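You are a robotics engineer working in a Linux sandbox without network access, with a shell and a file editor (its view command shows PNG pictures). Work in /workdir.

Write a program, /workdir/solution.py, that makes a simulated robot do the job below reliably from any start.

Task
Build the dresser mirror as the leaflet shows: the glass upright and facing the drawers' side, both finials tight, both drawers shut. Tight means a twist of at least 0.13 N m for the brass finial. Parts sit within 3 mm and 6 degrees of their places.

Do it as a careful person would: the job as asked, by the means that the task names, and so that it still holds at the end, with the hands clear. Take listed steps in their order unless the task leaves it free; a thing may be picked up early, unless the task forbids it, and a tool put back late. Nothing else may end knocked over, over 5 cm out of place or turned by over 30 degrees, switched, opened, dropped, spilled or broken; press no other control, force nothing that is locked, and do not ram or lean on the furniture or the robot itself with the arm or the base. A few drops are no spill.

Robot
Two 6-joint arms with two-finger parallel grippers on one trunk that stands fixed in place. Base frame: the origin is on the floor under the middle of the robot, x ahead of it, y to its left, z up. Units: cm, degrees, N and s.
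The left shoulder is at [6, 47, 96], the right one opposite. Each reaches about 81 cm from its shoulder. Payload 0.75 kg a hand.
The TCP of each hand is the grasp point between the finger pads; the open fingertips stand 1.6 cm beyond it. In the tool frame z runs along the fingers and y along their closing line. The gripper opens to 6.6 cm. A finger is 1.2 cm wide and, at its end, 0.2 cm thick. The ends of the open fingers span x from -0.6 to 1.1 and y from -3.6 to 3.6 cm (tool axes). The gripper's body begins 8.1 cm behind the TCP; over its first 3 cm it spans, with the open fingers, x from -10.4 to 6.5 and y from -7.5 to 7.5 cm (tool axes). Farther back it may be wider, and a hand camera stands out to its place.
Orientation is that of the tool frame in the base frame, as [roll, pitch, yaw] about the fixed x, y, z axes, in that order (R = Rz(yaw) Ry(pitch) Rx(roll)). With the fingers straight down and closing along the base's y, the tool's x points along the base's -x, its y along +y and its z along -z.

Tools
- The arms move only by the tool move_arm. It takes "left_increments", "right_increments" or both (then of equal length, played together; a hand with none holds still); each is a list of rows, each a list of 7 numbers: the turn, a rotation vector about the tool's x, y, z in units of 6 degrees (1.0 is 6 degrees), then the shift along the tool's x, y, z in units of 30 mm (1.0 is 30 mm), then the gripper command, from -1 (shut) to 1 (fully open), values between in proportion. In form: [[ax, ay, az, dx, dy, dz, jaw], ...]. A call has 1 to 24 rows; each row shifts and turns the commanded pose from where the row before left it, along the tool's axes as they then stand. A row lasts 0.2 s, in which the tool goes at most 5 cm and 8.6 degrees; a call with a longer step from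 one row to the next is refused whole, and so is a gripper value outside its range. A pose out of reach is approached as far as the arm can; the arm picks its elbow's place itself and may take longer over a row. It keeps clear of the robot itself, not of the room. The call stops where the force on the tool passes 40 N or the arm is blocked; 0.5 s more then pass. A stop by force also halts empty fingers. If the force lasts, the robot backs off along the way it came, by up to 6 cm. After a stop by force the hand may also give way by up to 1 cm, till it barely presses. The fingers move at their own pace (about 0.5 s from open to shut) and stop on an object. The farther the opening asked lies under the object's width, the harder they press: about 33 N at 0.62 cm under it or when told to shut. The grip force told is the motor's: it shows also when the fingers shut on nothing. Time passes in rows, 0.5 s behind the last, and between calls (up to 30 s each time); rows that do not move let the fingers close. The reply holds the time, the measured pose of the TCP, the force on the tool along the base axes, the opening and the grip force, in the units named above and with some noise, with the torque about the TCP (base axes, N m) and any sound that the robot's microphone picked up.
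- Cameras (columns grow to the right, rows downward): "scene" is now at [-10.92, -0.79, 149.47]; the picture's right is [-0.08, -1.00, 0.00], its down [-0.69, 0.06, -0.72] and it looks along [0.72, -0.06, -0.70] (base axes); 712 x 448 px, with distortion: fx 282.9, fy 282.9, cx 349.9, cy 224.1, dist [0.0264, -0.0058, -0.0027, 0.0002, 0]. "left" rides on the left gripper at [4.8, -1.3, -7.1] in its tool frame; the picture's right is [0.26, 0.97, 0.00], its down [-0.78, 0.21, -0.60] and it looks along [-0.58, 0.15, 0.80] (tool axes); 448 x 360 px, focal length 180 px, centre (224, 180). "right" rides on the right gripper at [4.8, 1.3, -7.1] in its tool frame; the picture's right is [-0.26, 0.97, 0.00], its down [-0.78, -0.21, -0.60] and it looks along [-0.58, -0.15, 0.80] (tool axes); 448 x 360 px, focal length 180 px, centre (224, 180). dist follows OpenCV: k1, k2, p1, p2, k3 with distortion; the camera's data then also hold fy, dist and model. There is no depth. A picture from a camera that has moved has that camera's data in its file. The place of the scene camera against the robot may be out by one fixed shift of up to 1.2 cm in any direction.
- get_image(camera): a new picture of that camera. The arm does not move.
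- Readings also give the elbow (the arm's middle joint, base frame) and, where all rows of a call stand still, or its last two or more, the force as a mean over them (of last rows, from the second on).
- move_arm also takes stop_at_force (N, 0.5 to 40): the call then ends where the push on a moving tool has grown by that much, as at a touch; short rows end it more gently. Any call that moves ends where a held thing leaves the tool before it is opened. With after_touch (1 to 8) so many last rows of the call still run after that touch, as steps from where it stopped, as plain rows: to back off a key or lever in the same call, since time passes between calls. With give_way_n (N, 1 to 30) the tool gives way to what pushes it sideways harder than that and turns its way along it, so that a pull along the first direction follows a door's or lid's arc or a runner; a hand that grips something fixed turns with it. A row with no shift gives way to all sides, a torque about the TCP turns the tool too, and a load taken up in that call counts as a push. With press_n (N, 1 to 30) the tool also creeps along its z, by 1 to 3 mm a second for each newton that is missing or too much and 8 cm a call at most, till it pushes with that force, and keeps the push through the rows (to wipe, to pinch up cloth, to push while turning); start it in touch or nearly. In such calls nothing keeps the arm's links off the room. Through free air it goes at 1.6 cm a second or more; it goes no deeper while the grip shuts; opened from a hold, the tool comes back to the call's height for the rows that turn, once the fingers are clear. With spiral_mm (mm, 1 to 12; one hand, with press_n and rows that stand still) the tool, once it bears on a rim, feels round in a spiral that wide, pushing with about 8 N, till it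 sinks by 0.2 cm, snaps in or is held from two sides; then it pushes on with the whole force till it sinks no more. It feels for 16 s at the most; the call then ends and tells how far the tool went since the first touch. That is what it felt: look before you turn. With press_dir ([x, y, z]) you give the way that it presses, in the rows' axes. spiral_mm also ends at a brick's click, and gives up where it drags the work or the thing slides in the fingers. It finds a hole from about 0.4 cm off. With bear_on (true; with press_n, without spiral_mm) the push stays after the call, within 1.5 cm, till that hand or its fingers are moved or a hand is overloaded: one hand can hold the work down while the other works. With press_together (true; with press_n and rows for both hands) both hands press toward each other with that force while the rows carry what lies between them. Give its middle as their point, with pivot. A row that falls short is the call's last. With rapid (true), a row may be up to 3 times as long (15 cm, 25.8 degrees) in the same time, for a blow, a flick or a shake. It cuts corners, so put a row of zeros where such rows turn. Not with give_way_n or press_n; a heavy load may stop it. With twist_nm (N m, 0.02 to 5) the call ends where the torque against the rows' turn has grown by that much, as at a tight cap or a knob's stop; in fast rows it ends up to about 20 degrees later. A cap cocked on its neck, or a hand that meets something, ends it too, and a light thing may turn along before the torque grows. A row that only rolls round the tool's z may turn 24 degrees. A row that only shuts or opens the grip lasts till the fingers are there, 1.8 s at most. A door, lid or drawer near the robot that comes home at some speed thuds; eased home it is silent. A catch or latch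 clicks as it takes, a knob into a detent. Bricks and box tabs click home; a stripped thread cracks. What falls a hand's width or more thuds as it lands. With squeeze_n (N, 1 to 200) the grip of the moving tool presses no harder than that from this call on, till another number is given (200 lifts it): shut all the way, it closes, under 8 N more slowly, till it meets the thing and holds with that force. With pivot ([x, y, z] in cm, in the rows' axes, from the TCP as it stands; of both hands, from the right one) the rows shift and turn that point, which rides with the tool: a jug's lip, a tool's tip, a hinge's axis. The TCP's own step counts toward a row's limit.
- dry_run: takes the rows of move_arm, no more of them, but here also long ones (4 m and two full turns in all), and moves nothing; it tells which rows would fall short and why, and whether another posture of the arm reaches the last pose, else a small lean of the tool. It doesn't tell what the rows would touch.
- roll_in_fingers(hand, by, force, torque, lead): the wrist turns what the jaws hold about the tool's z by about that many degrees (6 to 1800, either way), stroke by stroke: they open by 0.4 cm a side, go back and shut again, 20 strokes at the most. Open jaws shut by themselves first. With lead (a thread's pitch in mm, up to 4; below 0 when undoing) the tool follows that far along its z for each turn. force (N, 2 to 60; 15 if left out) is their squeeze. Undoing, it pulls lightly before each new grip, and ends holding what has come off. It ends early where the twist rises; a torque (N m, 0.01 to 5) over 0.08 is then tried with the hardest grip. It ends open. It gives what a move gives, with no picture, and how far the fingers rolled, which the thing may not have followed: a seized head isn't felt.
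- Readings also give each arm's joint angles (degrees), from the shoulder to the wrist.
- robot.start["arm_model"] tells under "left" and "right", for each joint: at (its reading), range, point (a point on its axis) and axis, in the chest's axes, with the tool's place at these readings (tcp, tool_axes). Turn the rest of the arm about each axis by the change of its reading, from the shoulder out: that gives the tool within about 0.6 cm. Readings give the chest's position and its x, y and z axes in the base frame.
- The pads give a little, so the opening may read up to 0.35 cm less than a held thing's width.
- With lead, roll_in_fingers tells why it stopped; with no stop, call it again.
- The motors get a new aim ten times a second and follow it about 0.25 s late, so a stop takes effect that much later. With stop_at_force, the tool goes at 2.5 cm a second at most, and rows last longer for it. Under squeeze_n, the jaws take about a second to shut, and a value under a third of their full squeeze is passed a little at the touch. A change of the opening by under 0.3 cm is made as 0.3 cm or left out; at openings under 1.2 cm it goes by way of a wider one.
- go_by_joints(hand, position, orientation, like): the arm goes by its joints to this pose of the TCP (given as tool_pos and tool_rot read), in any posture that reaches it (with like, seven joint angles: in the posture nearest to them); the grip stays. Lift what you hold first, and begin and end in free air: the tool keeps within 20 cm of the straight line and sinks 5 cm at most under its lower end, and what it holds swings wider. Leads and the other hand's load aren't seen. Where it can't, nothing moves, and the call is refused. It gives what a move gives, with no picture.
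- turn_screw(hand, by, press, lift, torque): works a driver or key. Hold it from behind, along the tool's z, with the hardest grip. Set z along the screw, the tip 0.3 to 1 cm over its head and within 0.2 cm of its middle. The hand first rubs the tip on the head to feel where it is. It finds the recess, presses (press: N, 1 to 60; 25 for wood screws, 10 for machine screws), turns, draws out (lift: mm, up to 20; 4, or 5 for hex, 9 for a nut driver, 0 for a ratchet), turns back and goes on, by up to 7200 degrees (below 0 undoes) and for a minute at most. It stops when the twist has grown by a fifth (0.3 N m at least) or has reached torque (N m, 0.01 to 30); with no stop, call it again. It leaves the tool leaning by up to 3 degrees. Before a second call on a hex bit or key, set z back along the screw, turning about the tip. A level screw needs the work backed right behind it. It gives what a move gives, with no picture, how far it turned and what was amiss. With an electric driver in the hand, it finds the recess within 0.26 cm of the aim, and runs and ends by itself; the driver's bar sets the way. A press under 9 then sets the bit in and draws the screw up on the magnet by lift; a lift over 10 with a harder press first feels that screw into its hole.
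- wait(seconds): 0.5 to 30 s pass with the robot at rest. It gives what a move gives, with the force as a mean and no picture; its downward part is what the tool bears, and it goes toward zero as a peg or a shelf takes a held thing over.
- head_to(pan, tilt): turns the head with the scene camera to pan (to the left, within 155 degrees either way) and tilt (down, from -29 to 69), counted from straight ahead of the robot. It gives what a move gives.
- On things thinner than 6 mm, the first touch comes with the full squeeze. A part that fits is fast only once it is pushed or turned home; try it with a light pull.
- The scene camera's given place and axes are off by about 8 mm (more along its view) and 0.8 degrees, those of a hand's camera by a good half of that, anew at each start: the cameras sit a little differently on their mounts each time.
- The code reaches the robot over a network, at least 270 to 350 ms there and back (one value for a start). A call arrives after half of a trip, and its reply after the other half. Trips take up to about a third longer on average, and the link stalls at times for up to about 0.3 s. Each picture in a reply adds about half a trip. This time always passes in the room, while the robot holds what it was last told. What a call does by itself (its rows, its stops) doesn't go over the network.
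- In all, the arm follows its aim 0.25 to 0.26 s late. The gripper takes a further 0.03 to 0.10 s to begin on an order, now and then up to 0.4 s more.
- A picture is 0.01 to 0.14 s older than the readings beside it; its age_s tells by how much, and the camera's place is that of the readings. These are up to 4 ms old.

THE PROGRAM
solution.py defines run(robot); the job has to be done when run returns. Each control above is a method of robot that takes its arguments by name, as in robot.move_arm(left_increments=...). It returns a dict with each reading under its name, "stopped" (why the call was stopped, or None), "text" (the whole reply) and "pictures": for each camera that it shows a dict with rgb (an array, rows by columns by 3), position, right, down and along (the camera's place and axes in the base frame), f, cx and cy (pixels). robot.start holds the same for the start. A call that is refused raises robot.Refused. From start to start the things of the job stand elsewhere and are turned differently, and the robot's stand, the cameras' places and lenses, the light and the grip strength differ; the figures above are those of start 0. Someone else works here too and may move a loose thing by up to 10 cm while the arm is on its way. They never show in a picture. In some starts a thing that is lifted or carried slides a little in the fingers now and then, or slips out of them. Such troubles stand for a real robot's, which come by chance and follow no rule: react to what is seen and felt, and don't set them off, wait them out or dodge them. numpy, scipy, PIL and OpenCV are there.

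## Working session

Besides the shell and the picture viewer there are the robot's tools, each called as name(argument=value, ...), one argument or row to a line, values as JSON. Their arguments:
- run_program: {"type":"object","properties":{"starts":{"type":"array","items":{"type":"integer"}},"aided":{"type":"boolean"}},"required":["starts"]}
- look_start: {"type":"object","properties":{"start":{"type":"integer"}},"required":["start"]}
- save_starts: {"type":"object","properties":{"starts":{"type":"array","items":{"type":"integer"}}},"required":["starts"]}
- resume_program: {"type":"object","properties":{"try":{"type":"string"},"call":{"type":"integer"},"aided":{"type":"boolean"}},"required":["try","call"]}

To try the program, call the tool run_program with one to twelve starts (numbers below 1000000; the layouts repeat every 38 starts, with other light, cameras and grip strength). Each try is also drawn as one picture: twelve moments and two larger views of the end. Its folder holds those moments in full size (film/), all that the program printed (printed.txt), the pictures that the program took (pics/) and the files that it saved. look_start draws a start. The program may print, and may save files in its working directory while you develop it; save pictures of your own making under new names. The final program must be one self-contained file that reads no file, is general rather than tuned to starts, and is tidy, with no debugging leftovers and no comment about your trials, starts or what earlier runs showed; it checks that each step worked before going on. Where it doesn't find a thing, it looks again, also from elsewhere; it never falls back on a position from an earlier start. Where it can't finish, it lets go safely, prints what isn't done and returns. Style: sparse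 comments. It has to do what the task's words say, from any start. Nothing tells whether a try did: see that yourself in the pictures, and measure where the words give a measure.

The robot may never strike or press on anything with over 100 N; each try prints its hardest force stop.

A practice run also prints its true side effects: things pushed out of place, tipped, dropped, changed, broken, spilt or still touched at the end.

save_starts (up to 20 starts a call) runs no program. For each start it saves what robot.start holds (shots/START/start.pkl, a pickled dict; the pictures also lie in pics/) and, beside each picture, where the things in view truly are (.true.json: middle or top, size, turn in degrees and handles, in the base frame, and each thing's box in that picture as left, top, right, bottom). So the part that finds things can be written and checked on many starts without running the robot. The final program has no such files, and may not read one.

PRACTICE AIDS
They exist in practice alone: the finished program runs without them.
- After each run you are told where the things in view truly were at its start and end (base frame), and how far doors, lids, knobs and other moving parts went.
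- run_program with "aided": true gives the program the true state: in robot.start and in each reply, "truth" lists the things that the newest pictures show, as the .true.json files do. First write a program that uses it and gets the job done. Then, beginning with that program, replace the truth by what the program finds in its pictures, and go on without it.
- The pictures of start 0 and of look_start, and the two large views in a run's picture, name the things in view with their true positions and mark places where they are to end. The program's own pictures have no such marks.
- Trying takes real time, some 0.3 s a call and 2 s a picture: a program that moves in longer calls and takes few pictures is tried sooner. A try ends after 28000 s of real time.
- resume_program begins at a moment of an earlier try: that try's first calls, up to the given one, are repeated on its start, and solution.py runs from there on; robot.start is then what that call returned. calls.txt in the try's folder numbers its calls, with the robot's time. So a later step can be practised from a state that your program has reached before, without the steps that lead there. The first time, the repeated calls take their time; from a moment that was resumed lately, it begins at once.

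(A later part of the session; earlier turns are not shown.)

```bash
cd /workdir/dev/src; cat a_geometry.py b_solids.py c_parts.py d_robot.py
```

```text
"""Builds the dresser mirror: uprights, mirror, crest rail, finials, drawers.

Parts are found by fitting solid models to the edges in the pictures. One Kalman filter holds the
parts' poses together with the errors of the arms and cameras. Units: cm, N, radians.
"""
import collections
import contextlib
import itertools
import math

import cv2
import numpy as np
from scipy import ndimage
from scipy.sparse import csgraph
from scipy.spatial.transform import Rotation

DEG = math.pi / 180
X, Y, Z = np.eye(3)


# ---------------------------------------------------------------- geometry

def norm(v):
    return float(np.linalg.norm(v))


def unit(v):
    return np.asarray(v, float) / norm(v)


def rot(v):
    return cv2.Rodrigues(np.asarray(v, float))[0]


def rotvec(R):
    return Rotation.from_matrix(R).as_rotvec()


def pose(R=None, p=(0, 0, 0)):
    T = np.eye(4)
    if R is not None:
        T[:3, :3] = R
    T[:3, 3] = p
    return T


def shift(x=0.0, y=0.0, z=0.0):
    return pose(None, (x, y, z))


def turn(axis, angle):
    return pose(rot(np.asarray(axis, float) * angle))


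def inv(T):
    out = np.zeros(T.shape)
    out[..., :3, :3] = np.swapaxes(T[..., :3, :3], -1, -2)
    out[..., :3, 3:] = -out[..., :3, :3] @ T[..., :3, 3:]
    out[..., 3, 3] = 1
    return out


def apply(T, points):
    """One point or an array of points under one pose or an array of poses."""
    points = np.asarray(points, float)
    offset = T[..., :3, 3] if points.ndim == 1 else T[..., None, :3, 3]
    return points @ np.swapaxes(T[..., :3, :3], -1, -2) + offset


def frame(z, x):
    """Rotation with the given z axis and its x axis as near to x as can be."""
    z = unit(z)
    x = unit(np.asarray(x, float) - z * np.dot(x, z))
    return np.column_stack([x, np.cross(z, x), z])


def nudged(T, d):
    """T shifted by d[:3] and turned about its own origin by d[3:], both along the outer axes."""
    return pose(rot(d[3:]) @ T[:3, :3], T[:3, 3] + d[:3])


def gap(A, B):
    """The nudge that takes A to B."""
    return np.concatenate([B[:3, 3] - A[:3, 3], rotvec(B[:3, :3] @ A[:3, :3].T)])


def blend(A, B, t):
    return nudged(A, gap(A, B) * t)


def angle_between(a, b):
    return math.acos(np.clip(np.dot(unit(a), unit(b)), -1, 1))


def heading(v):
    return math.atan2(v[1], v[0])


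def wrap(a):
    return (a + math.pi) % (2 * math.pi) - math.pi


def skew(v):
    return np.array([[0, -v[2], v[1]], [v[2], 0, -v[0]], [-v[1], v[0], 0]])


def adjoint(T):
    """Maps a small shift and turn along T's own axes to a twist about the base's origin."""
    R = T[:3, :3]
    return np.block([[R, skew(T[:3, 3]) @ R], [np.zeros((3, 3)), R]])


def spins(axis, angles):
    """Poses that turn about axis number 0, 1 or 2 by each of the angles."""
    angles = np.asarray(angles, float)
    T = np.tile(np.eye(4), angles.shape + (1, 1))
    i, j = (axis + 1) % 3, (axis + 2) % 3
    T[..., i, i] = T[..., j, j] = np.cos(angles)
    T[..., j, i] = np.sin(angles)
    T[..., i, j] = -T[..., j, i]
    return T


def shifts(points):
    T = np.tile(np.eye(4), np.shape(points)[:-1] + (1, 1))
    T[..., :3, 3] = points
    return T




# ---------------------------------------------------------------- solid models

NOTHING, WOOD, PALE, BRASS, BOARD, TABLE, HOLE, GLASS, ROBOT = range(9)


class Solid:
    """Convex body between two matching rings of corners."""

    def __init__(self, a, b, material):
        a, b = np.asarray(a, float), np.asarray(b, float)
        n = len(a)
        self.material = material
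        self.corners = np.vstack([a, b])
        self.centre = self.corners.mean(0)
        self.radius = np.linalg.norm(self.corners - self.centre, axis=1).max()
        a2, b2 = np.roll(a, -1, 0), np.roll(b, -1, 0)
        normals = np.vstack([np.cross(a2 - b, b2 - a), np.cross(a, a2).sum(0), np.cross(b, b2).sum(0)])
        normals /= np.linalg.norm(normals, axis=1, keepdims=True)
        anchors = np.vstack([(a + a2 + b + b2) / 4, a[:1], b[:1]])
        self.normals = normals * np.sign(((anchors - self.centre) * normals).sum(1))[:, None]
        self.offsets = (self.normals * anchors).sum(1)
        self.edges = [e for i in range(n) for e in
                      ((a[i], b[i], i, (i - 1) % n), (a[i], a2[i], i, n), (b[i], b2[i], i, n + 1))]


def box(x0, x1, y0, y1, z0, z1, material, taper=0.0):
    def ring(z, d):
        return [(x0 + d, y0 + d, z), (x1 - d, y0 + d, z), (x1 - d, y1 - d, z), (x0 + d, y1 - d, z)]
    return [Solid(ring(z0, 0), ring(z1, taper), material)]


def lathe(profile, material, at=np.eye(4), sides=16):
    t = np.arange(sides) * 2 * math.pi / sides
    rings = [apply(at, np.column_stack([r * np.cos(t), r * np.sin(t), np.full(sides, z)])) for z, r in profile]
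    return [Solid(a, b, material) for a, b in zip(rings, rings[1:])]


def arch(half, thick, base, side, top, material):
    """Board standing in the xz plane whose top is a circular arc."""
    rise = top - side
    r = (half * half + rise * rise) / (2 * rise)
    outline = [(x, top - r + math.sqrt(r * r - x * x)) for x in np.linspace(-half, half, 11)]
    outline += [(half, base), (-half, base)]
    return [Solid(*[[(x, y, z) for x, z in outline] for y in (-thick / 2, thick / 2)], material)]


class Shape:
    """Solids with points strung along their edges."""

    def __init__(self, solids, spacing=0.2):
        self.solids = solids
        self.corners = np.vstack([s.corners for s in solids])
        self.low, self.high = self.corners.min(0), self.corners.max(0)
        rows = []
        for s in solids:
            for p, q, f, g in s.edges:
                n = max(1, round(norm(q - p) / spacing + 0.013))
                t = (np.arange(n)[:, None] + 0.5) / n
                rest = np.concatenate([unit(q - p), s.normals[f], s.normals[g]])
                rows.append(np.hstack([p + t * (q - p), np.tile(rest, (n, 1))]))
        self.points, self.tangents, self.face_a, self.face_b = np.split(np.vstack(rows), 4, axis=1)
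        self.sharp = (self.face_a * self.face_b).sum(1) < 0.8

    def outline(self, eye):
        """Indices of the points on creases or on the silhouette, as seen from eye."""
        a = ((eye - self.points) * self.face_a).sum(1) > 0
        b = ((eye - self.points) * self.face_b).sum(1) > 0
        return np.flatnonzero((a != b) | (a & self.sharp))

    def depth_inside(self, points):
        """How far each point lies inside the shape; negative outside."""
        return np.max([(s.offsets - points @ s.normals.T).min(1) for s in self.solids], axis=0)


def cast(items, eye, rays):
    """Distance, material, normal and item number of what each unit ray from eye meets first."""
    n = len(rays)
    depth, material, normal, owner = np.full(n, 1e4), np.zeros(n, int), np.zeros((n, 3)), np.full(n, -1)
    for k, (shape, T) in enumerate(items):
        o, d = apply(inv(T), eye), rays @ T[:3, :3]
        for s in shape.solids:
            c = s.centre - o
            reach = c @ c - s.radius ** 2
            i = np.flatnonzero(d @ c > math.sqrt(reach)) if reach > 0 else np.arange(n)
            if not len(i):
                continue
            slope = d[i] @ s.normals.T
            slope[slope == 0] = 1e-12
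            t = (s.offsets - s.normals @ o) / slope
            entering = np.where(slope < 0, t, -1e9)
            face = entering.argmax(1)
            near = entering[np.arange(len(i)), face]
            hit = (near > 0) & (near < np.where(slope > 0, t, 1e9).min(1)) & (near < depth[i])
            i = i[hit]
            depth[i], material[i], owner[i] = near[hit], s.material, k
            normal[i] = s.normals[face[hit]] @ T[:3, :3].T
    return depth, material, normal, owner
# ---------------------------------------------------------------- the kit

PLINTH_TOP, UPRIGHT_LENGTH, TENON, STUD, RAIL_BASE = 5.8, 16.5, 2.0, 2.4, 1.1
MORTISE_X, MORTISE_Y, GROOVE_END, PIN_Z = 8.8, 1.2, 8.72, 7.38
DRAWER_X, DRAWER_Z, DRAWER_LENGTH, PLINTH_FRONT = 3.5, 1.35, 8.6, -5.2
FINIAL_BELT, BOARD_THICKNESS = 2.1, 0.9
BLOCKS = (25.03, 11.5)
BOTH = (-1, 1)


def plinth_solids():
    solids = box(-11.2, 11.2, -5.2, 5.2, 0.16, PLINTH_TOP, WOOD)
    for s in BOTH:
        x = s * MORTISE_X
        solids += box(x - 0.73, x + 0.73, MORTISE_Y - 0.73, MORTISE_Y + 0.73, 5.79, 5.805, HOLE)
        solids += box(s * 0.55, s * 6.47, -5.205, -5.19, 1.33, 4.77, HOLE)
    return solids


def upright_solids():
    """Origin at the tenon's shoulder, groove toward +x."""
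    solids = box(-1.1, 1.1, -1, 1, 0, GROOVE_END, WOOD) + box(-1.1, 0.52, -1, 1, GROOVE_END, UPRIGHT_LENGTH, WOOD)
    for s in BOTH:
        solids += box(0.52, 1.1, s * 0.42, s, GROOVE_END, UPRIGHT_LENGTH, WOOD)
    solids += box(-0.73, 0.73, -0.73, 0.73, 0, -TENON, PALE, taper=0.05)
    return solids + lathe([(UPRIGHT_LENGTH, 0.26), (UPRIGHT_LENGTH + STUD, 0.26)], BRASS, sides=12)


def mirror_solids():
    """Origin at the middle of the lower edge, glass toward -y."""
    solids = arch(6.02, 1.28, 11.95, 13.04, 14.2, WOOD) + box(-6.02, 6.02, -0.65, 0.65, 0.1, 1.26, WOOD)
    solids += box(-6.02, 6.02, -0.1, 0, 1.26, 11.95, GLASS) + box(-6.02, 6.02, 0, 0.1, 1.26, 11.95, GLASS)
    for s in BOTH:
        solids += box(s * 6.02, s * 7.19, -0.7, 0.7, 0, 13.18, WOOD)
        solids += lathe([(7.19, 0.26), (8.2, 0.26)], BRASS, shift(z=PIN_Z) @ turn(Y, s * 90 * DEG), 12)
    return solids


def rail_solids():
    solids = box(-10.4, 10.4, -1.2, 1.2, 0, RAIL_BASE, WOOD) + arch(4.91, 1.16, 1.05, RAIL_BASE, 3.6, WOOD)
    for s in BOTH:
        solids += lathe([(-0.005, 0.38), (RAIL_BASE + 0.005, 0.38)], HOLE, shift(s * MORTISE_X), 12)
    return solids


def drawer_solids():
    """Origin at the bottom behind the front panel, box toward +y."""
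    solids = box(-3.2, 3.2, -0.6, 0, 0, 3.6, WOOD) + box(-2.74, 2.74, 0, DRAWER_LENGTH, 0, 0.4, PALE)
    solids += box(-2.74, 2.74, DRAWER_LENGTH - 0.4, DRAWER_LENGTH, 0, 3.1, PALE)
    for s in BOTH:
        solids += box(s * 2.34, s * 2.74, 0, DRAWER_LENGTH, 0, 3.1, PALE)
    knob = [(0, 0.25), (0.45, 0.25), (1.05, 0.6), (1.5, 0.52)]
    return solids + lathe(knob, BRASS, shift(0, -0.6, 1.82) @ turn(X, 90 * DEG), 12)


def finial_solids():
    """Origin in the middle of the foot."""
    body = [(0, 0.9), (0.35, 0.9), (0.7, 0.6), (1.55, 1.2), (2.65, 1.2), (3.0, 0.75), (3.25, 0.25), (3.5, 0.35),
            (3.7, 0.12)]
    return lathe(body, BRASS, sides=20) + lathe([(-0.005, 0.28), (0.01, 0.28)], HOLE, sides=12)


def board_solids():
    """Origin in the middle of the top, x along it to the robot's right."""
    solids = box(-37, 37, -16, 16, -BOARD_THICKNESS, 0, BOARD)
    for x in (-29, -19):
        solids += box(x - 0.5, x + 0.5, -13, -3, 0, 0.8, PALE)
    for s, t in itertools.product(BOTH, BOTH):
        x = BLOCKS[0] + 5 * s
        solids += box(x - 0.8, x + 0.8, BLOCKS[1] + 0.75 * t, BLOCKS[1] + 1.96 * t, 0, 1.6, PALE)
    for x in (27, 33):
        solids += lathe([(0, 0.27), (1.0, 0.27)], PALE, shift(x, -9), 12)
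    return solids


SHAPES = {"plinth": Shape(plinth_solids()), "upright": Shape(upright_solids()), "mirror": Shape(mirror_solids()),
          "rail": Shape(rail_solids()), "drawer": Shape(drawer_solids()), "finial": Shape(finial_solids(), 0.1),
          "board": Shape(board_solids(), 0.3)}


# ---------------------------------------------------------------- the robot's build

SIDES = {"left": 1, "right": -1}
LOWER = np.radians([-175, -104, 2, -175, -105, -175])
UPPER = np.radians([175, 70, 178, 175, 126, 175])
SHOULDER, ELBOW, FOREARM, HAND = np.array([6.0, 47.0, 96.0]), np.array([5.955, 0, 30.0]), 30.0, 19.975
FLANGE = pose(rot(Y * 90 * DEG), (HAND, 0, 0))
FULL_OPENING = 6.6


def links(side, q):
    """Frames behind the six joints and the tool's frame, for one or many sets of joint angles."""
    q = np.moveaxis(np.asarray(q, float), -1, 0)
    steps = [shift(*SHOULDER * (1, side, 1)) @ spins(2, -side * q[0]), spins(1, q[1]),
             shift(*ELBOW) @ spins(1, q[2] - 90 * DEG), shift(FOREARM) @ spins(0, -side * q[3]),
             spins(1, q[4]), spins(0, -side * q[5]), FLANGE]
    return list(itertools.accumulate(steps, np.matmul))


def forward(side, q):
    return links(side, q)[-1]


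def inverse(side, T):
    """Joint angles with the wrist bent forward, for one or many tool poses; NaN where out of reach."""
    w = T[..., :3, 3] - HAND * T[..., :3, 2] - SHOULDER * (1, side, 1)
    yaw, out, up = np.arctan2(w[..., 1], w[..., 0]), np.hypot(w[..., 0], w[..., 1]), w[..., 2]
    upper, span = norm(ELBOW), np.hypot(out, up)
    cosine = (upper ** 2 + span ** 2 - FOREARM ** 2) / (2 * upper * span)
    lean = np.arctan2(out, up) - np.arccos(np.clip(cosine, -1, 1))
    slope = np.arctan2(out - upper * np.sin(lean), up - upper * np.cos(lean))
    shoulder = lean - math.atan2(ELBOW[0], ELBOW[2])
    M = inv(spins(2, yaw) @ spins(1, slope - 90 * DEG)) @ T @ inv(FLANGE)
    q = np.stack([-side * yaw, shoulder, slope - shoulder, -side * np.arctan2(M[..., 1, 0], -M[..., 2, 0]),
                  np.arccos(np.clip(M[..., 0, 0], -1, 1)), -side * np.arctan2(M[..., 0, 1], M[..., 0, 2])], axis=-1)
    return np.where((cosine < 1)[..., None], q, np.nan)


def screws(side, q):
    """Twist of the tool about the base's origin for each joint, as columns."""
    frames = links(side, q)
    axes = np.array([sign * T[:3, k] for T, k, sign in zip(frames, (2, 1, 1, 0, 1, 0), (-side, 1, 1, -side, 1, -side))])
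    return np.hstack([np.cross([T[:3, 3] for T in frames[:6]], axes), axes]).T


def camera_mount(side):
    return pose(frame([-0.5765, 0.153 * side, 0.803], [0.256 * side, 0.9665, 0]), (4.84, -1.22 * side, -7.14))


def finger_shape(s):
    """The finger on side s of the tool's y, with the jaws shut."""
    tip = [(0.15, -0.11 * s, 1.94), (0.81, -0.11 * s, 1.65), (0.81, 0.01 * s, 1.65), (0.15, 0.01 * s, 1.94)]
    root = [(-1.82, 0.43 * s, -3.5), (1.83, 0.43 * s, -3.5), (1.83, 2.34 * s, -3.5), (-1.82, 2.34 * s, -3.5)]
    return Shape([Solid(tip, root, ROBOT)])


def knuckle_shape(s):
    side_view = [(-1.9, -3.2), (1.8, -3.2), (2.4, -4.4), (2.5, -5.2), (2.2, -8.1), (-2.4, -8.1), (-2.4, -5.4)]
    return Shape([Solid(*[[(x, s * y, z) for x, z in side_view] for y in (0.35, 2.7)], ROBOT)], 10)


FINGERS = {s: finger_shape(s) for s in BOTH}
KNUCKLES = {s: knuckle_shape(s) for s in BOTH}
HAND_BOXES = [(-2.7, 2.7, -7.5, 7.5, -11.1, -8.1), (2.7, 6.5, -3.2, 3.2, -10.5, -6.2),
              (-11.5, -2.7, -2.3, 2.3, -15, -9.0), (-2.7, 2.7, -2.7, 2.7, -22, -11.1)]
FOREARM_BOX, UPPER_ARM_BOX = (-32, 2, -3.5, 3.5, -3.5, 3.5), (-3, 8, -4, 4, -3, 33)
HAND_SHAPE = Shape([s for b in HAND_BOXES for s in box(*b, ROBOT)], 10)
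FOREARM_SHAPE = Shape(box(*FOREARM_BOX, ROBOT), 10)
```

```bash
cd /workdir/dev/src; cat e_vision.py f_belief.py g_arm.py
```

```text
# ---------------------------------------------------------------- pictures

DIRECTIONS = 12
GREY, RED, BUFF, YELLOW, ANY = range(5)
HUE = np.array([ANY, RED, BUFF, YELLOW, GREY, BUFF, RED, ANY, GREY])


def soft_step(x):
    return 0.5 + 0.5 * np.tanh(x)


class Picture:
    def __init__(self, data):
        self.rgb, self.f = data["rgb"], data["f"]
        self.centre = np.array([data["cx"], data["cy"]]) - 0.5
        self.told = pose(frame(data["along"], data["right"]), data["position"])
        self.height, self.width = self.rgb.shape[:2]
        if "dist" in data:
            lens, ideal = [np.array([[self.f, 0, self.centre[0]], [0, fy, self.centre[1]], [0, 0, 1]])
                           for fy in (data["fy"], self.f)]
            maps = cv2.initUndistortRectifyMap(lens, data["dist"], None, ideal, (self.width, self.height), cv2.CV_32F)
            self.rgb = cv2.remap(self.rgb, *maps, cv2.INTER_CUBIC, borderMode=cv2.BORDER_REPLICATE)
        self.smooth = cv2.GaussianBlur(self.rgb.astype(np.float32), (0, 0), 0.6)
        self.edge_maps, self.hues = self.oriented_edges(), None

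    def sort_colours(self, white):
        """How likely each pixel is grey, red, buff or yellow, given the colour of the grey board."""
        L = np.log(cv2.GaussianBlur(self.smooth, (0, 0), 0.5) / np.float32(white) + 0.04)
        a, b = L[..., 0] - L[..., 1], L[..., 1] - L[..., 2]
        angle = np.arctan2(a, b) / DEG
        red, yellow = soft_step((angle - 43) / 4), soft_step((24.5 - angle) / 3)
        vivid = soft_step((a + b - 0.32 + 0.1 * red) / 0.08)
        self.hues = np.array([1 - vivid, vivid * red, vivid * (1 - red - yellow), vivid * yellow, 0 * a])

    def contrast(self, uv, inward, hue):
        """How much more of the hue lies just inside each edge point than just outside."""
        return self.hues[(hue, *self.pixels(uv + 1.6 * inward))] - self.hues[(hue, *self.pixels(uv - 1.6 * inward))]

    def evidence(self, uv, direction, inward, hue):
        return self.edge_maps[(direction, *self.pixels(uv))] + 0.4 * self.contrast(uv, inward, hue)

    def oriented_edges(self):
        """For each direction, how clearly an edge with that normal passes each pixel, from 0 to 1."""
        gx, gy = [cv2.Sobel(self.smooth, cv2.CV_32F, *d, scale=1 / 8) for d in ((1, 0), (0, 1))]
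        level = (cv2.blur(self.smooth.mean(2), (5, 5)) + 30) ** 2
        xx, xy, yy = [cv2.GaussianBlur((a * b).sum(2), (0, 0), 0.8) / level for a, b in ((gx, gx), (gx, gy), (gy, gy))]
        maps = []
        for k in range(DIRECTIONS):
            c, s = math.cos(k * math.pi / DIRECTIONS), math.sin(k * math.pi / DIRECTIONS)
            across = c * c * xx + 2 * c * s * xy + s * s * yy
            v = np.maximum(across - 4 * (xx + yy - across), 0)
            maps.append(cv2.GaussianBlur(v / (v + 0.08 ** 2), (0, 0), 1.0))
        return np.array(maps)

    def project(self, camera, points):
        local = apply(inv(camera), points)
        return local[..., :2] / np.maximum(local[..., 2:], 0.5) * self.f + self.centre

    def rays(self, camera, uv):
        d = np.column_stack([(uv - self.centre) / self.f, np.ones(len(uv))])
        return d / np.linalg.norm(d, axis=1, keepdims=True) @ camera[:3, :3].T

    def contains(self, uv, margin=4):
        return ((uv > margin) & (uv < (self.width - 1 - margin, self.height - 1 - margin))).all(-1)

    def pixels(self, uv):
        """Row and column indices."""
        return (np.clip(uv[..., 1] + 0.5, 0, self.height - 1).astype(int),
                np.clip(uv[..., 0] + 0.5, 0, self.width - 1).astype(int))

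    def pixel_jacobian(self, camera, points):
        """How each point's pixel moves with a twist of the point: points x 2 x 6."""
        local = apply(inv(camera), points)
        depth = local[:, 2, None, None]
        g = self.f / depth * np.concatenate([np.tile(np.eye(2), (len(local), 1, 1)), -local[:, :2, None] / depth], 2)
        g = g @ camera[:3, :3].T
        return np.concatenate([g, np.cross(points[:, None], g)], 2)

    def nearest_edge(self, uv, normal, hue, spread):
        """Offset along each inward normal to the likeliest edge in the picture, and its weight from 0 to 1."""
        reach = math.ceil(2.5 * spread) + 1
        steps = np.arange(-reach, reach + 0.1, 0.5)
        line = uv[:, None] + steps[:, None] * normal[:, None]
        tangent = normal[:, None, ::-1] * (1, -1)
        colours = np.mean([cv2.remap(self.smooth, (line + a * tangent).astype(np.float32), None, cv2.INTER_LINEAR,
                                     borderMode=cv2.BORDER_REPLICATE) for a in (-1.2, 0, 1.2)], axis=0)
        level = ndimage.uniform_filter1d(colours.mean(2), 9, axis=1)[:, 1:-1] + 30
        slope = np.linalg.norm(colours[:, 2:] - colours[:, :-2], axis=2) / level
        before, here, after, steps = slope[:, :-2], slope[:, 1:-1], slope[:, 2:], steps[2:-2]
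        weight = ((here >= before) & (here > after)) * here ** 2 / (here ** 2 + 0.1 ** 2)
        contrast = self.contrast(line[:, 2:-2], normal[:, None], hue[:, None])
        weight = weight * np.exp(-0.5 * (steps / spread) ** 2) * np.clip(0.5 + contrast, 0, 1)
        best = np.arange(len(uv)), weight.argmax(1)
        fraction = (before - after)[best] / np.minimum((before - 2 * here + after)[best], -1e-6)
        return steps[best[1]] + 0.25 * np.clip(fraction, -1, 1), weight[best]


class Outline:
    """The visible edge points of item number k among the placed shapes."""

    def __init__(self, picture, camera, items, k):
        shape, T = items[k]
        eye = camera[:3, 3]
        i = shape.outline(apply(inv(T), eye))
        points = apply(T, shape.points[i])
        uv = picture.project(camera, points)
        tangent = picture.project(camera, points + 0.02 * shape.tangents[i] @ T[:3, :3].T) - uv
        tangent /= np.linalg.norm(tangent, axis=1, keepdims=True) + 1e-9
        ok = picture.contains(uv) & ((points - eye) @ camera[:3, 2] > 1)
        i, uv, distance = i[ok], uv[ok], np.linalg.norm(points[ok] - eye, axis=1)
        normal = tangent[ok, ::-1] * (-1, 1)
        rays = picture.rays(camera, np.vstack([uv + a * normal for a in (-0.4, 0.4, -3, 3)]))
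        depth, material, facing, owner = [a.reshape(4, len(i), *a.shape[1:]) for a in cast(items, eye, rays)]
        slack = 0.08 + 2.5 * distance / picture.f + 0.3 * ~shape.sharp[i]
        inner = (owner[:2] == k) & (np.abs(depth[:2] - distance) < slack)
        own = inner.any(0) & (depth[:2].min(0) > distance - slack)
        silhouette = material[0] != material[1]
        if shape.solids[0].material == ROBOT:
            ok = own & silhouette
        else:
            crease = ((facing[0] * facing[1]).sum(1) < 0.75) | (np.abs(depth[0] - depth[1]) > 2 * slack)
            ok = own & (silhouette | crease) & (material != ROBOT).all(0)
        direction = np.round(np.arctan2(normal[:, 1], normal[:, 0]) / math.pi * DIRECTIONS).astype(int) % DIRECTIONS
        cell = np.column_stack([np.floor(uv / 2), direction // 3])
        ok = np.flatnonzero(ok)[np.unique(cell[ok], axis=0, return_index=True)[1]]
        self.points, self.direction = shape.points[i[ok]], direction[ok]
        self.normal = np.where(inner[1, ok, None], normal[ok], -normal[ok])
        self.clearness = np.where(silhouette[ok], 1, 0.3)
        hues = HUE[material[:2, ok]]
        self.hue = np.where(hues[0] == hues[1], ANY, np.where(inner[1, ok], hues[1], hues[0]))


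# ---------------------------------------------------------------- what is known, and how well

def spread6(cm, degrees):
    return np.concatenate([np.broadcast_to(cm, 3), np.broadcast_to(degrees, 3) * DEG])


class Belief:
    """Joint covariance of the nodes, which keep their own means."""

    def __init__(self):
        self.P, self.nodes = np.zeros((0, 0)), []

    def enrol(self, node, sd):
        n = len(self.P)
        self.P = np.pad(self.P, (0, len(sd)))
        self.P[n:, n:] = np.diag(np.square(sd))
        self.nodes.append(node)
        return slice(n, n + len(sd))

    def save(self):
        return self.P.copy(), [node.mean for node in self.nodes]

    def restore(self, saved, step=None):
        self.P = saved[0].copy()
        for node, mean in zip(self.nodes, saved[1]):
            node.mean = mean
            if step is not None:
                node.nudge(step[node.slot])

    def remap(self, slot, rows, noise=0):
        """The errors in slot become rows times all errors, plus new noise."""
        F = np.eye(len(self.P))
        F[slot] = rows
        self.P = F @ self.P @ F.T
        self.P[slot, slot] += noise

    def select(self, slot):
        return np.eye(len(self.P))[slot]


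class Frame:
    """An uncertain pose on a parent, or in the base frame."""

    def __init__(self, belief, parent, mean, sd):
        self.belief, self.parent, self.mean = belief, parent, mean
        self.slot = belief.enrol(self, sd)

    def pose(self):
        return self.parent.pose() @ self.mean if self.parent else self.mean

    def jacobian(self):
        own = adjoint(self.pose()) @ self.belief.select(self.slot)
        return own + self.parent.jacobian() if self.parent else own

    def nudge(self, d):
        self.mean = self.mean @ pose(rot(d[3:]), d[:3])

    def attach(self, parent):
        T = self.pose()
        self.belief.remap(self.slot, adjoint(inv(T)) @ (self.jacobian() - parent.jacobian()))
        self.parent, self.mean = parent, inv(parent.pose()) @ T

    def turn_over(self, T):
        """Takes T, a pose in which the thing looks the same, for its pose."""
        step = inv(self.pose()) @ T
        self.belief.remap(self.slot, adjoint(inv(step)) @ self.belief.select(self.slot))
        self.mean = self.mean @ step

    def loosen(self, sd, axes=np.eye(4), keep=np.ones(6)):
        """Adds doubt along axes given in the frame itself; where keep is 0 the old doubt is dropped."""
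        A = adjoint(axes)
        rows = A @ np.diag(keep) @ adjoint(inv(axes)) @ self.belief.select(self.slot)
        self.belief.remap(self.slot, rows, A @ np.diag(np.square(sd)) @ A.T)

    def reset(self, parent, mean, sd, axes=np.eye(4)):
        self.parent, self.mean = parent, mean
        self.loosen(sd, axes, np.zeros(6))


class Joints:
    """An arm's true tool pose: its readings plus lasting and passing errors of the joints."""

    LASTING = np.radians([1.3, 0.4, 0.6, 2.8, 1.0, 2.5])
    PASSING = np.radians([0.12, 0.12, 0.2, 0.25, 0.25, 0.25])

    def __init__(self, belief, side):
        self.belief, self.side, self.mean, self.read = belief, side, np.zeros(12), None
        self.slot = belief.enrol(self, np.concatenate([self.LASTING, self.PASSING]))

    def error(self):
        return self.mean[:6] + self.mean[6:]

    def angles(self):
        return self.read + self.error()

    def pose(self):
        return forward(self.side, self.angles())

    def jacobian(self):
        return np.tile(screws(self.side, self.angles()), 2) @ self.belief.select(self.slot)

    def nudge(self, d):
        self.mean = self.mean + d

    def take_reading(self, q):
        if self.read is not None:
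            fade = math.exp(-np.abs(q - self.read).sum() / (60 * DEG))
            keep = np.repeat([1, fade], 6)
            noise = np.concatenate([np.zeros(6), self.PASSING ** 2 * (1 - fade ** 2)])
            self.belief.remap(self.slot, keep[:, None] * self.belief.select(self.slot), np.diag(noise))
            self.mean = self.mean * keep
        self.read = q


Support = collections.namedtuple("Support", "share amount merit")


class Fit:
    """Moves the belief to where the outlines of some frames lie on the edges of one picture."""

    def __init__(self, picture, camera, placed, frames):
        self.picture, self.camera, self.placed, self.belief = picture, camera, placed, camera.belief
        self.saved, self.frames, self.support = self.belief.save(), frames, {}
        self.step = np.zeros(len(self.belief.P))
        self.trace()
        if self.outlines and self.search():
            self.trace()
        for spread in (2.0, 1.3, 0.9):
            self.refine(spread)
        self.trace()
        for spread in (0.9, 0.7, 0.7):
            information = self.refine(spread)
        P = self.belief.P @ np.linalg.inv(np.eye(len(self.step)) + information @ self.belief.P)
        self.belief.P = (P + P.T) / 2

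    def undo(self):
        self.belief.restore(self.saved)

    def trace(self):
        frames, items = self.placed()
        C = self.camera.pose()
        found = {f: Outline(self.picture, C, items, frames.index(f)) for f in self.frames}
        self.outlines = {f: o for f, o in found.items() if len(o.points) >= 8}

    def linearise(self, f):
        C, points = self.camera.pose(), apply(f.pose(), self.outlines[f].points)
        return (points, self.picture.project(C, points), self.picture.pixel_jacobian(C, points),
                f.jacobian() - self.camera.jacobian())

    def search(self):
        """Random search along the directions in which the doubt moves the outlines by a pixel or more."""
        rng = np.random.default_rng(0)
        values, vectors = np.linalg.eigh(self.belief.P)
        root = vectors * np.sqrt(np.maximum(values, 0))
        shares = np.sqrt([len(o.points) for o in self.outlines.values()])
        columns = []
        for (f, o), share in zip(self.outlines.items(), shares / shares.sum()):
            _, uv, G, D = self.linearise(f)
            i = rng.permutation(len(uv))[:int(300 * share) + 1]
            columns.append((uv[i], G[i] @ D @ root, o.direction[i], o.normal[i], o.hue[i]))
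        uv, A, *kind = [np.concatenate(c) for c in zip(*columns)]
        squares, axes = np.linalg.eigh(np.tensordot(A, A, ((0, 1), (0, 1))) / len(uv))
        if squares[-1] < 1.2 ** 2:
            return False
        axes = axes.T[-8:][squares[-8:] > 0.4 ** 2]
        A = A @ axes.T

        def score(z):
            return self.picture.evidence(uv + np.tensordot(z, A, (1, 2)), *kind).mean(1) - 0.004 * (z ** 2).sum(1)

        z = 1.2 * rng.normal(size=(4000, len(axes)))
        for width in (0.4, 0.25, 0.15, 0.08, 0.04):
            z = z[np.argsort(-score(z))[:40]]
            z = np.vstack([z, np.repeat(z, 30, 0) + width * rng.normal(size=(1200, len(axes)))])
        self.step = root @ axes.T @ z[score(z).argmax()]
        self.belief.restore(self.saved, self.step)
        return True

    def refine(self, spread):
        n, C = len(self.step), self.camera.pose()
        information, pull, self.support = np.zeros((n, n)), np.zeros(n), {}
        for f, o in self.outlines.items():
            points, uv, G, D = self.linearise(f)
            J = np.einsum("ni,nij->nj", o.normal, G)
            offset, weight = self.picture.nearest_edge(uv, o.normal, o.hue, spread)
            self.support[f] = Support(np.average(weight > 0.1, weights=o.clearness), o.clearness.sum(),
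                                      (self.picture.evidence(uv, o.direction, o.normal, o.hue) - 0.3).sum())
            JW = J.T * weight / (1 + (1.5 * offset / spread) ** 2) / spread ** 2
            # The edges of one part share their errors, so many points must not make it too sure.
            middle = points.mean(0)
            distance = norm(middle - C[:3, 3])
            shared = adjoint(pose(C[:3, :3], middle)) * spread6(distance * np.array([0.2, 0.2, 0.45]) / self.picture.f, 0.12)
            damping = np.linalg.inv(np.eye(6) + JW @ J @ shared @ shared.T)
            information += D.T @ damping @ JW @ J @ D
            pull += D.T @ damping @ JW @ (offset + J @ D @ self.step)
        P = self.belief.P
        self.step = P @ np.linalg.solve(np.eye(n) + information @ P, pull)
        self.belief.restore(self.saved, self.step)
        return information


# ---------------------------------------------------------------- moving the arms

SAG = np.radians([0, 0.48, 0.3, 1.5, 0.8, 0])
FRICTION = np.radians([0.12, 0.32, 0.3, 0.13, 0.18, 0.1])
LOAD_FRICTION = np.radians([0, 0.28, 0, 0, 0, 0])


class Trouble(Exception):
    """A step could not be planned or did not work."""


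class Arm:
    """Steers one arm by true joint angles, making up for its sag and friction."""

    def __init__(self, world, name):
        self.world, self.name, self.side = world, name, SIDES[name]
        belief = world.belief
        self.joints = Joints(belief, self.side)
        self.camera = Frame(belief, self.joints, camera_mount(self.side), spread6(0.3, 0.45))
        self.fingers = {s: Frame(belief, self.joints, np.eye(4), spread6((0.001, 0.02, 0.001), 0.001)) for s in BOTH}
        self.aim, self.adrift, self.lead, self.trim = None, True, np.zeros(6), np.zeros((2, 6))
        self.jaw = self.opening = FULL_OPENING
        self.held = self.grasp = self.force = self.squeeze = None

    def take_reading(self, reply):
        R = Rotation.from_euler("xyz", reply[self.name + "_tool_rot"], degrees=True).as_matrix()
        coarse = np.radians(np.delete(reply[self.name + "_joint angles"], 2))
        fine = inverse(self.side, pose(R, reply[self.name + "_tool_pos"]))
        self.joints.take_reading(fine if np.abs(fine - coarse).max() < 1.5 * DEG else coarse)
        self.opening, self.squeeze = reply[self.name + "_grip_width"], reply[self.name + "_finger_force"]
        self.force = np.array(reply[self.name + "_contact_force"])
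        for s, finger in self.fingers.items():
            finger.mean = shift(y=s * self.opening / 2)
        if self.aim is None:
            self.aim = self.joints.read

    def angles(self):
        return self.joints.angles()

    def pose(self):
        return self.joints.pose()

    def hull(self, q):
        """Boxes round the arm and what it holds, at one or many sets of joint angles."""
        groups = [arm_boxes(self.side, q, max(self.opening, self.jaw))]
        if self.held:
            groups.append(moved(forward(self.side, q) @ self.held.mean, self.held.boxes))
        return joined(groups)

    def yielding(self, q):
        """How far each joint sags under gravity, and how far it trails for friction."""
        frames, S = links(self.side, q), screws(self.side, q)
        load = np.zeros(6)
        for joints, mass, point in ((2, 0.5, frames[2][:3, 3]), (3, 0.5, frames[3][:3, 3]),
                                    (6, 1.0, apply(frames[6], (0, 0, -10)))):
            load[:joints] -= mass / 30 * (S[2] + np.cross(S[3:].T, point)[:, 2])[:joints]
        return SAG * load, FRICTION + LOAD_FRICTION * np.abs(load)

    def rows_to(self, aim):
        """Rows that take the command to these joint angles."""
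        step = inv(forward(self.side, self.aim)) @ forward(self.side, aim)
        turned = rotvec(step[:3, :3])
        if norm(turned) > 8.4 * DEG or norm(step[:3, 3]) > 4.9:
            return self.rows_to((self.aim + aim) / 2) + self.rows_to(aim)
        self.aim = aim
        return [[*(turned / (6 * DEG)).tolist(), *(step[:3, 3] / 3).tolist(), 2 * self.jaw / FULL_OPENING - 1]]

    def anchor(self):
        """Makes the command known again, as the one that keeps the arm where it is."""
        self.aim = self.joints.read - self.yielding(self.joints.read)[0] + self.trim.mean(0)
        self.lead, self.adrift = np.zeros(6), False
        T = forward(self.side, self.aim)
        with contextlib.suppress(self.world.robot.Refused):
            self.world.call("go_by_joints", hand=self.name, position=T[:3, 3].tolist(),
                            orientation=Rotation.from_matrix(T[:3, :3]).as_euler("xyz", degrees=True).tolist(),
                            like=np.insert(np.degrees(self.aim), 2, 0).tolist())

    def follow(self, path, keep_lead=False):
        """Plays true joint angles, one set a row."""
        if self.adrift:
            self.anchor()
        rows, turning_point = [], self.joints.read
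        self.trim *= math.exp(-np.abs(path[-1] - self.angles()).sum() / (90 * DEG))
        for q in np.asarray(path) - self.joints.error():
            if not keep_lead:
                moves = (np.abs(q - turning_point) > 0.05 * DEG) | ((q - turning_point) * self.lead > 0)
                self.lead = np.where(moves, np.sign(q - turning_point), self.lead)
                turning_point = np.where(moves, q, turning_point)
            sag, friction = self.yielding(q)
            rows += self.rows_to(q - sag + self.lead * friction + np.where(self.lead > 0, *self.trim))
        rows += self.rows_to(self.aim)
        for i in range(0, len(rows), 24):
            stopped = self.world.call("move_arm", **{self.name + "_increments": rows[i:i + 24]})["stopped"]
            if stopped:
                self.adrift = True
                raise Trouble(f"the {self.name} arm was {stopped.split(';')[0]}")

    def learn(self, target, gain):
        """Remembers some of how far the joints have missed target in free air."""
        miss = np.clip(target - self.angles(), -DEG, DEG)
        self.trim += gain * miss * np.where(np.array([self.lead > 0, self.lead <= 0]), 1, 0.5)

    def approach(self, target, direction, stroke):
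        """Comes at joint angles along a direction. Every joint is led in, so that its friction pulls a known way."""
        back = np.linalg.solve(screws(self.side, target), np.append(-stroke * direction, np.zeros(3)))
        lead_in = np.where(back < 0, -1, 1) * np.maximum(0.45 * DEG - np.abs(back) / 2, 0)
        t = np.array([1, 0.8, 0.6, 0.45, 0.3, 0.18, 0.08, 0])
        path = target + np.outer(t, back) + np.outer(np.maximum(2 * t - 1, 0), lead_in)
        self.follow(np.vstack([self.paced([self.angles(), path[0]], 1.5, 5), path]))

    def paced(self, corners, cm=4.2, degrees=7.5):
        """Rows along straight pieces in joint space, starting and ending gently."""
        q = np.vstack([np.linspace(a, b, 12, endpoint=False) for a, b in zip(corners, corners[1:])] + [corners[-1]])
        T = forward(self.side, q)
        turned = Rotation.from_matrix((inv(T[:-1]) @ T[1:])[:, :3, :3]).magnitude()
        cost = np.max([np.linalg.norm(np.diff(T[:, :3, 3], axis=0), axis=1) / cm, turned / (degrees * DEG),
                       np.abs(np.diff(q, axis=0)).max(1) / (1.5 * degrees * DEG)], axis=0)
        way = np.concatenate([[0], np.cumsum(cost + 1e-9)])
        count = math.ceil(way[-1] + 2.5)
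        speed = np.minimum(1, np.minimum(np.arange(1, count + 1) / 3, np.arange(count, 0, -1) / 4))
        marks = np.cumsum(speed) / speed.sum() * way[-1]
        return np.column_stack([np.interp(marks, way, column) for column in q.T])

    def line(self, goal, cm=1.0, degrees=5.0, start=None):
        """Rows of true joint angles along the straight way to a tool pose."""
        start = self.pose() if start is None else start
        d = gap(start, goal)
        count = math.ceil(max(norm(d[:3]) / cm, norm(d[3:]) / (degrees * DEG), 1))
        marks = [*(np.arange(1, count + 1) - 0.35) / count, 1]
        path = inverse(self.side, np.array([nudged(start, d * t) for t in marks]))
        if np.isnan(path).any() or np.abs(np.diff(np.vstack([inverse(self.side, start), path]), axis=0)).max() > 1:
            raise Trouble(f"the {self.name} arm cannot reach along its way")
        return path

    def holds(self):
        return self.held is not None and self.opening > max(0.12, self.grasp.width - 0.7)

    def set_jaw(self, opening):
        self.jaw, self.adrift = float(np.clip(opening, 0, FULL_OPENING)), True
        self.world.call("move_arm", **{self.name + "_increments": self.rows_to(self.aim) * 2})
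```

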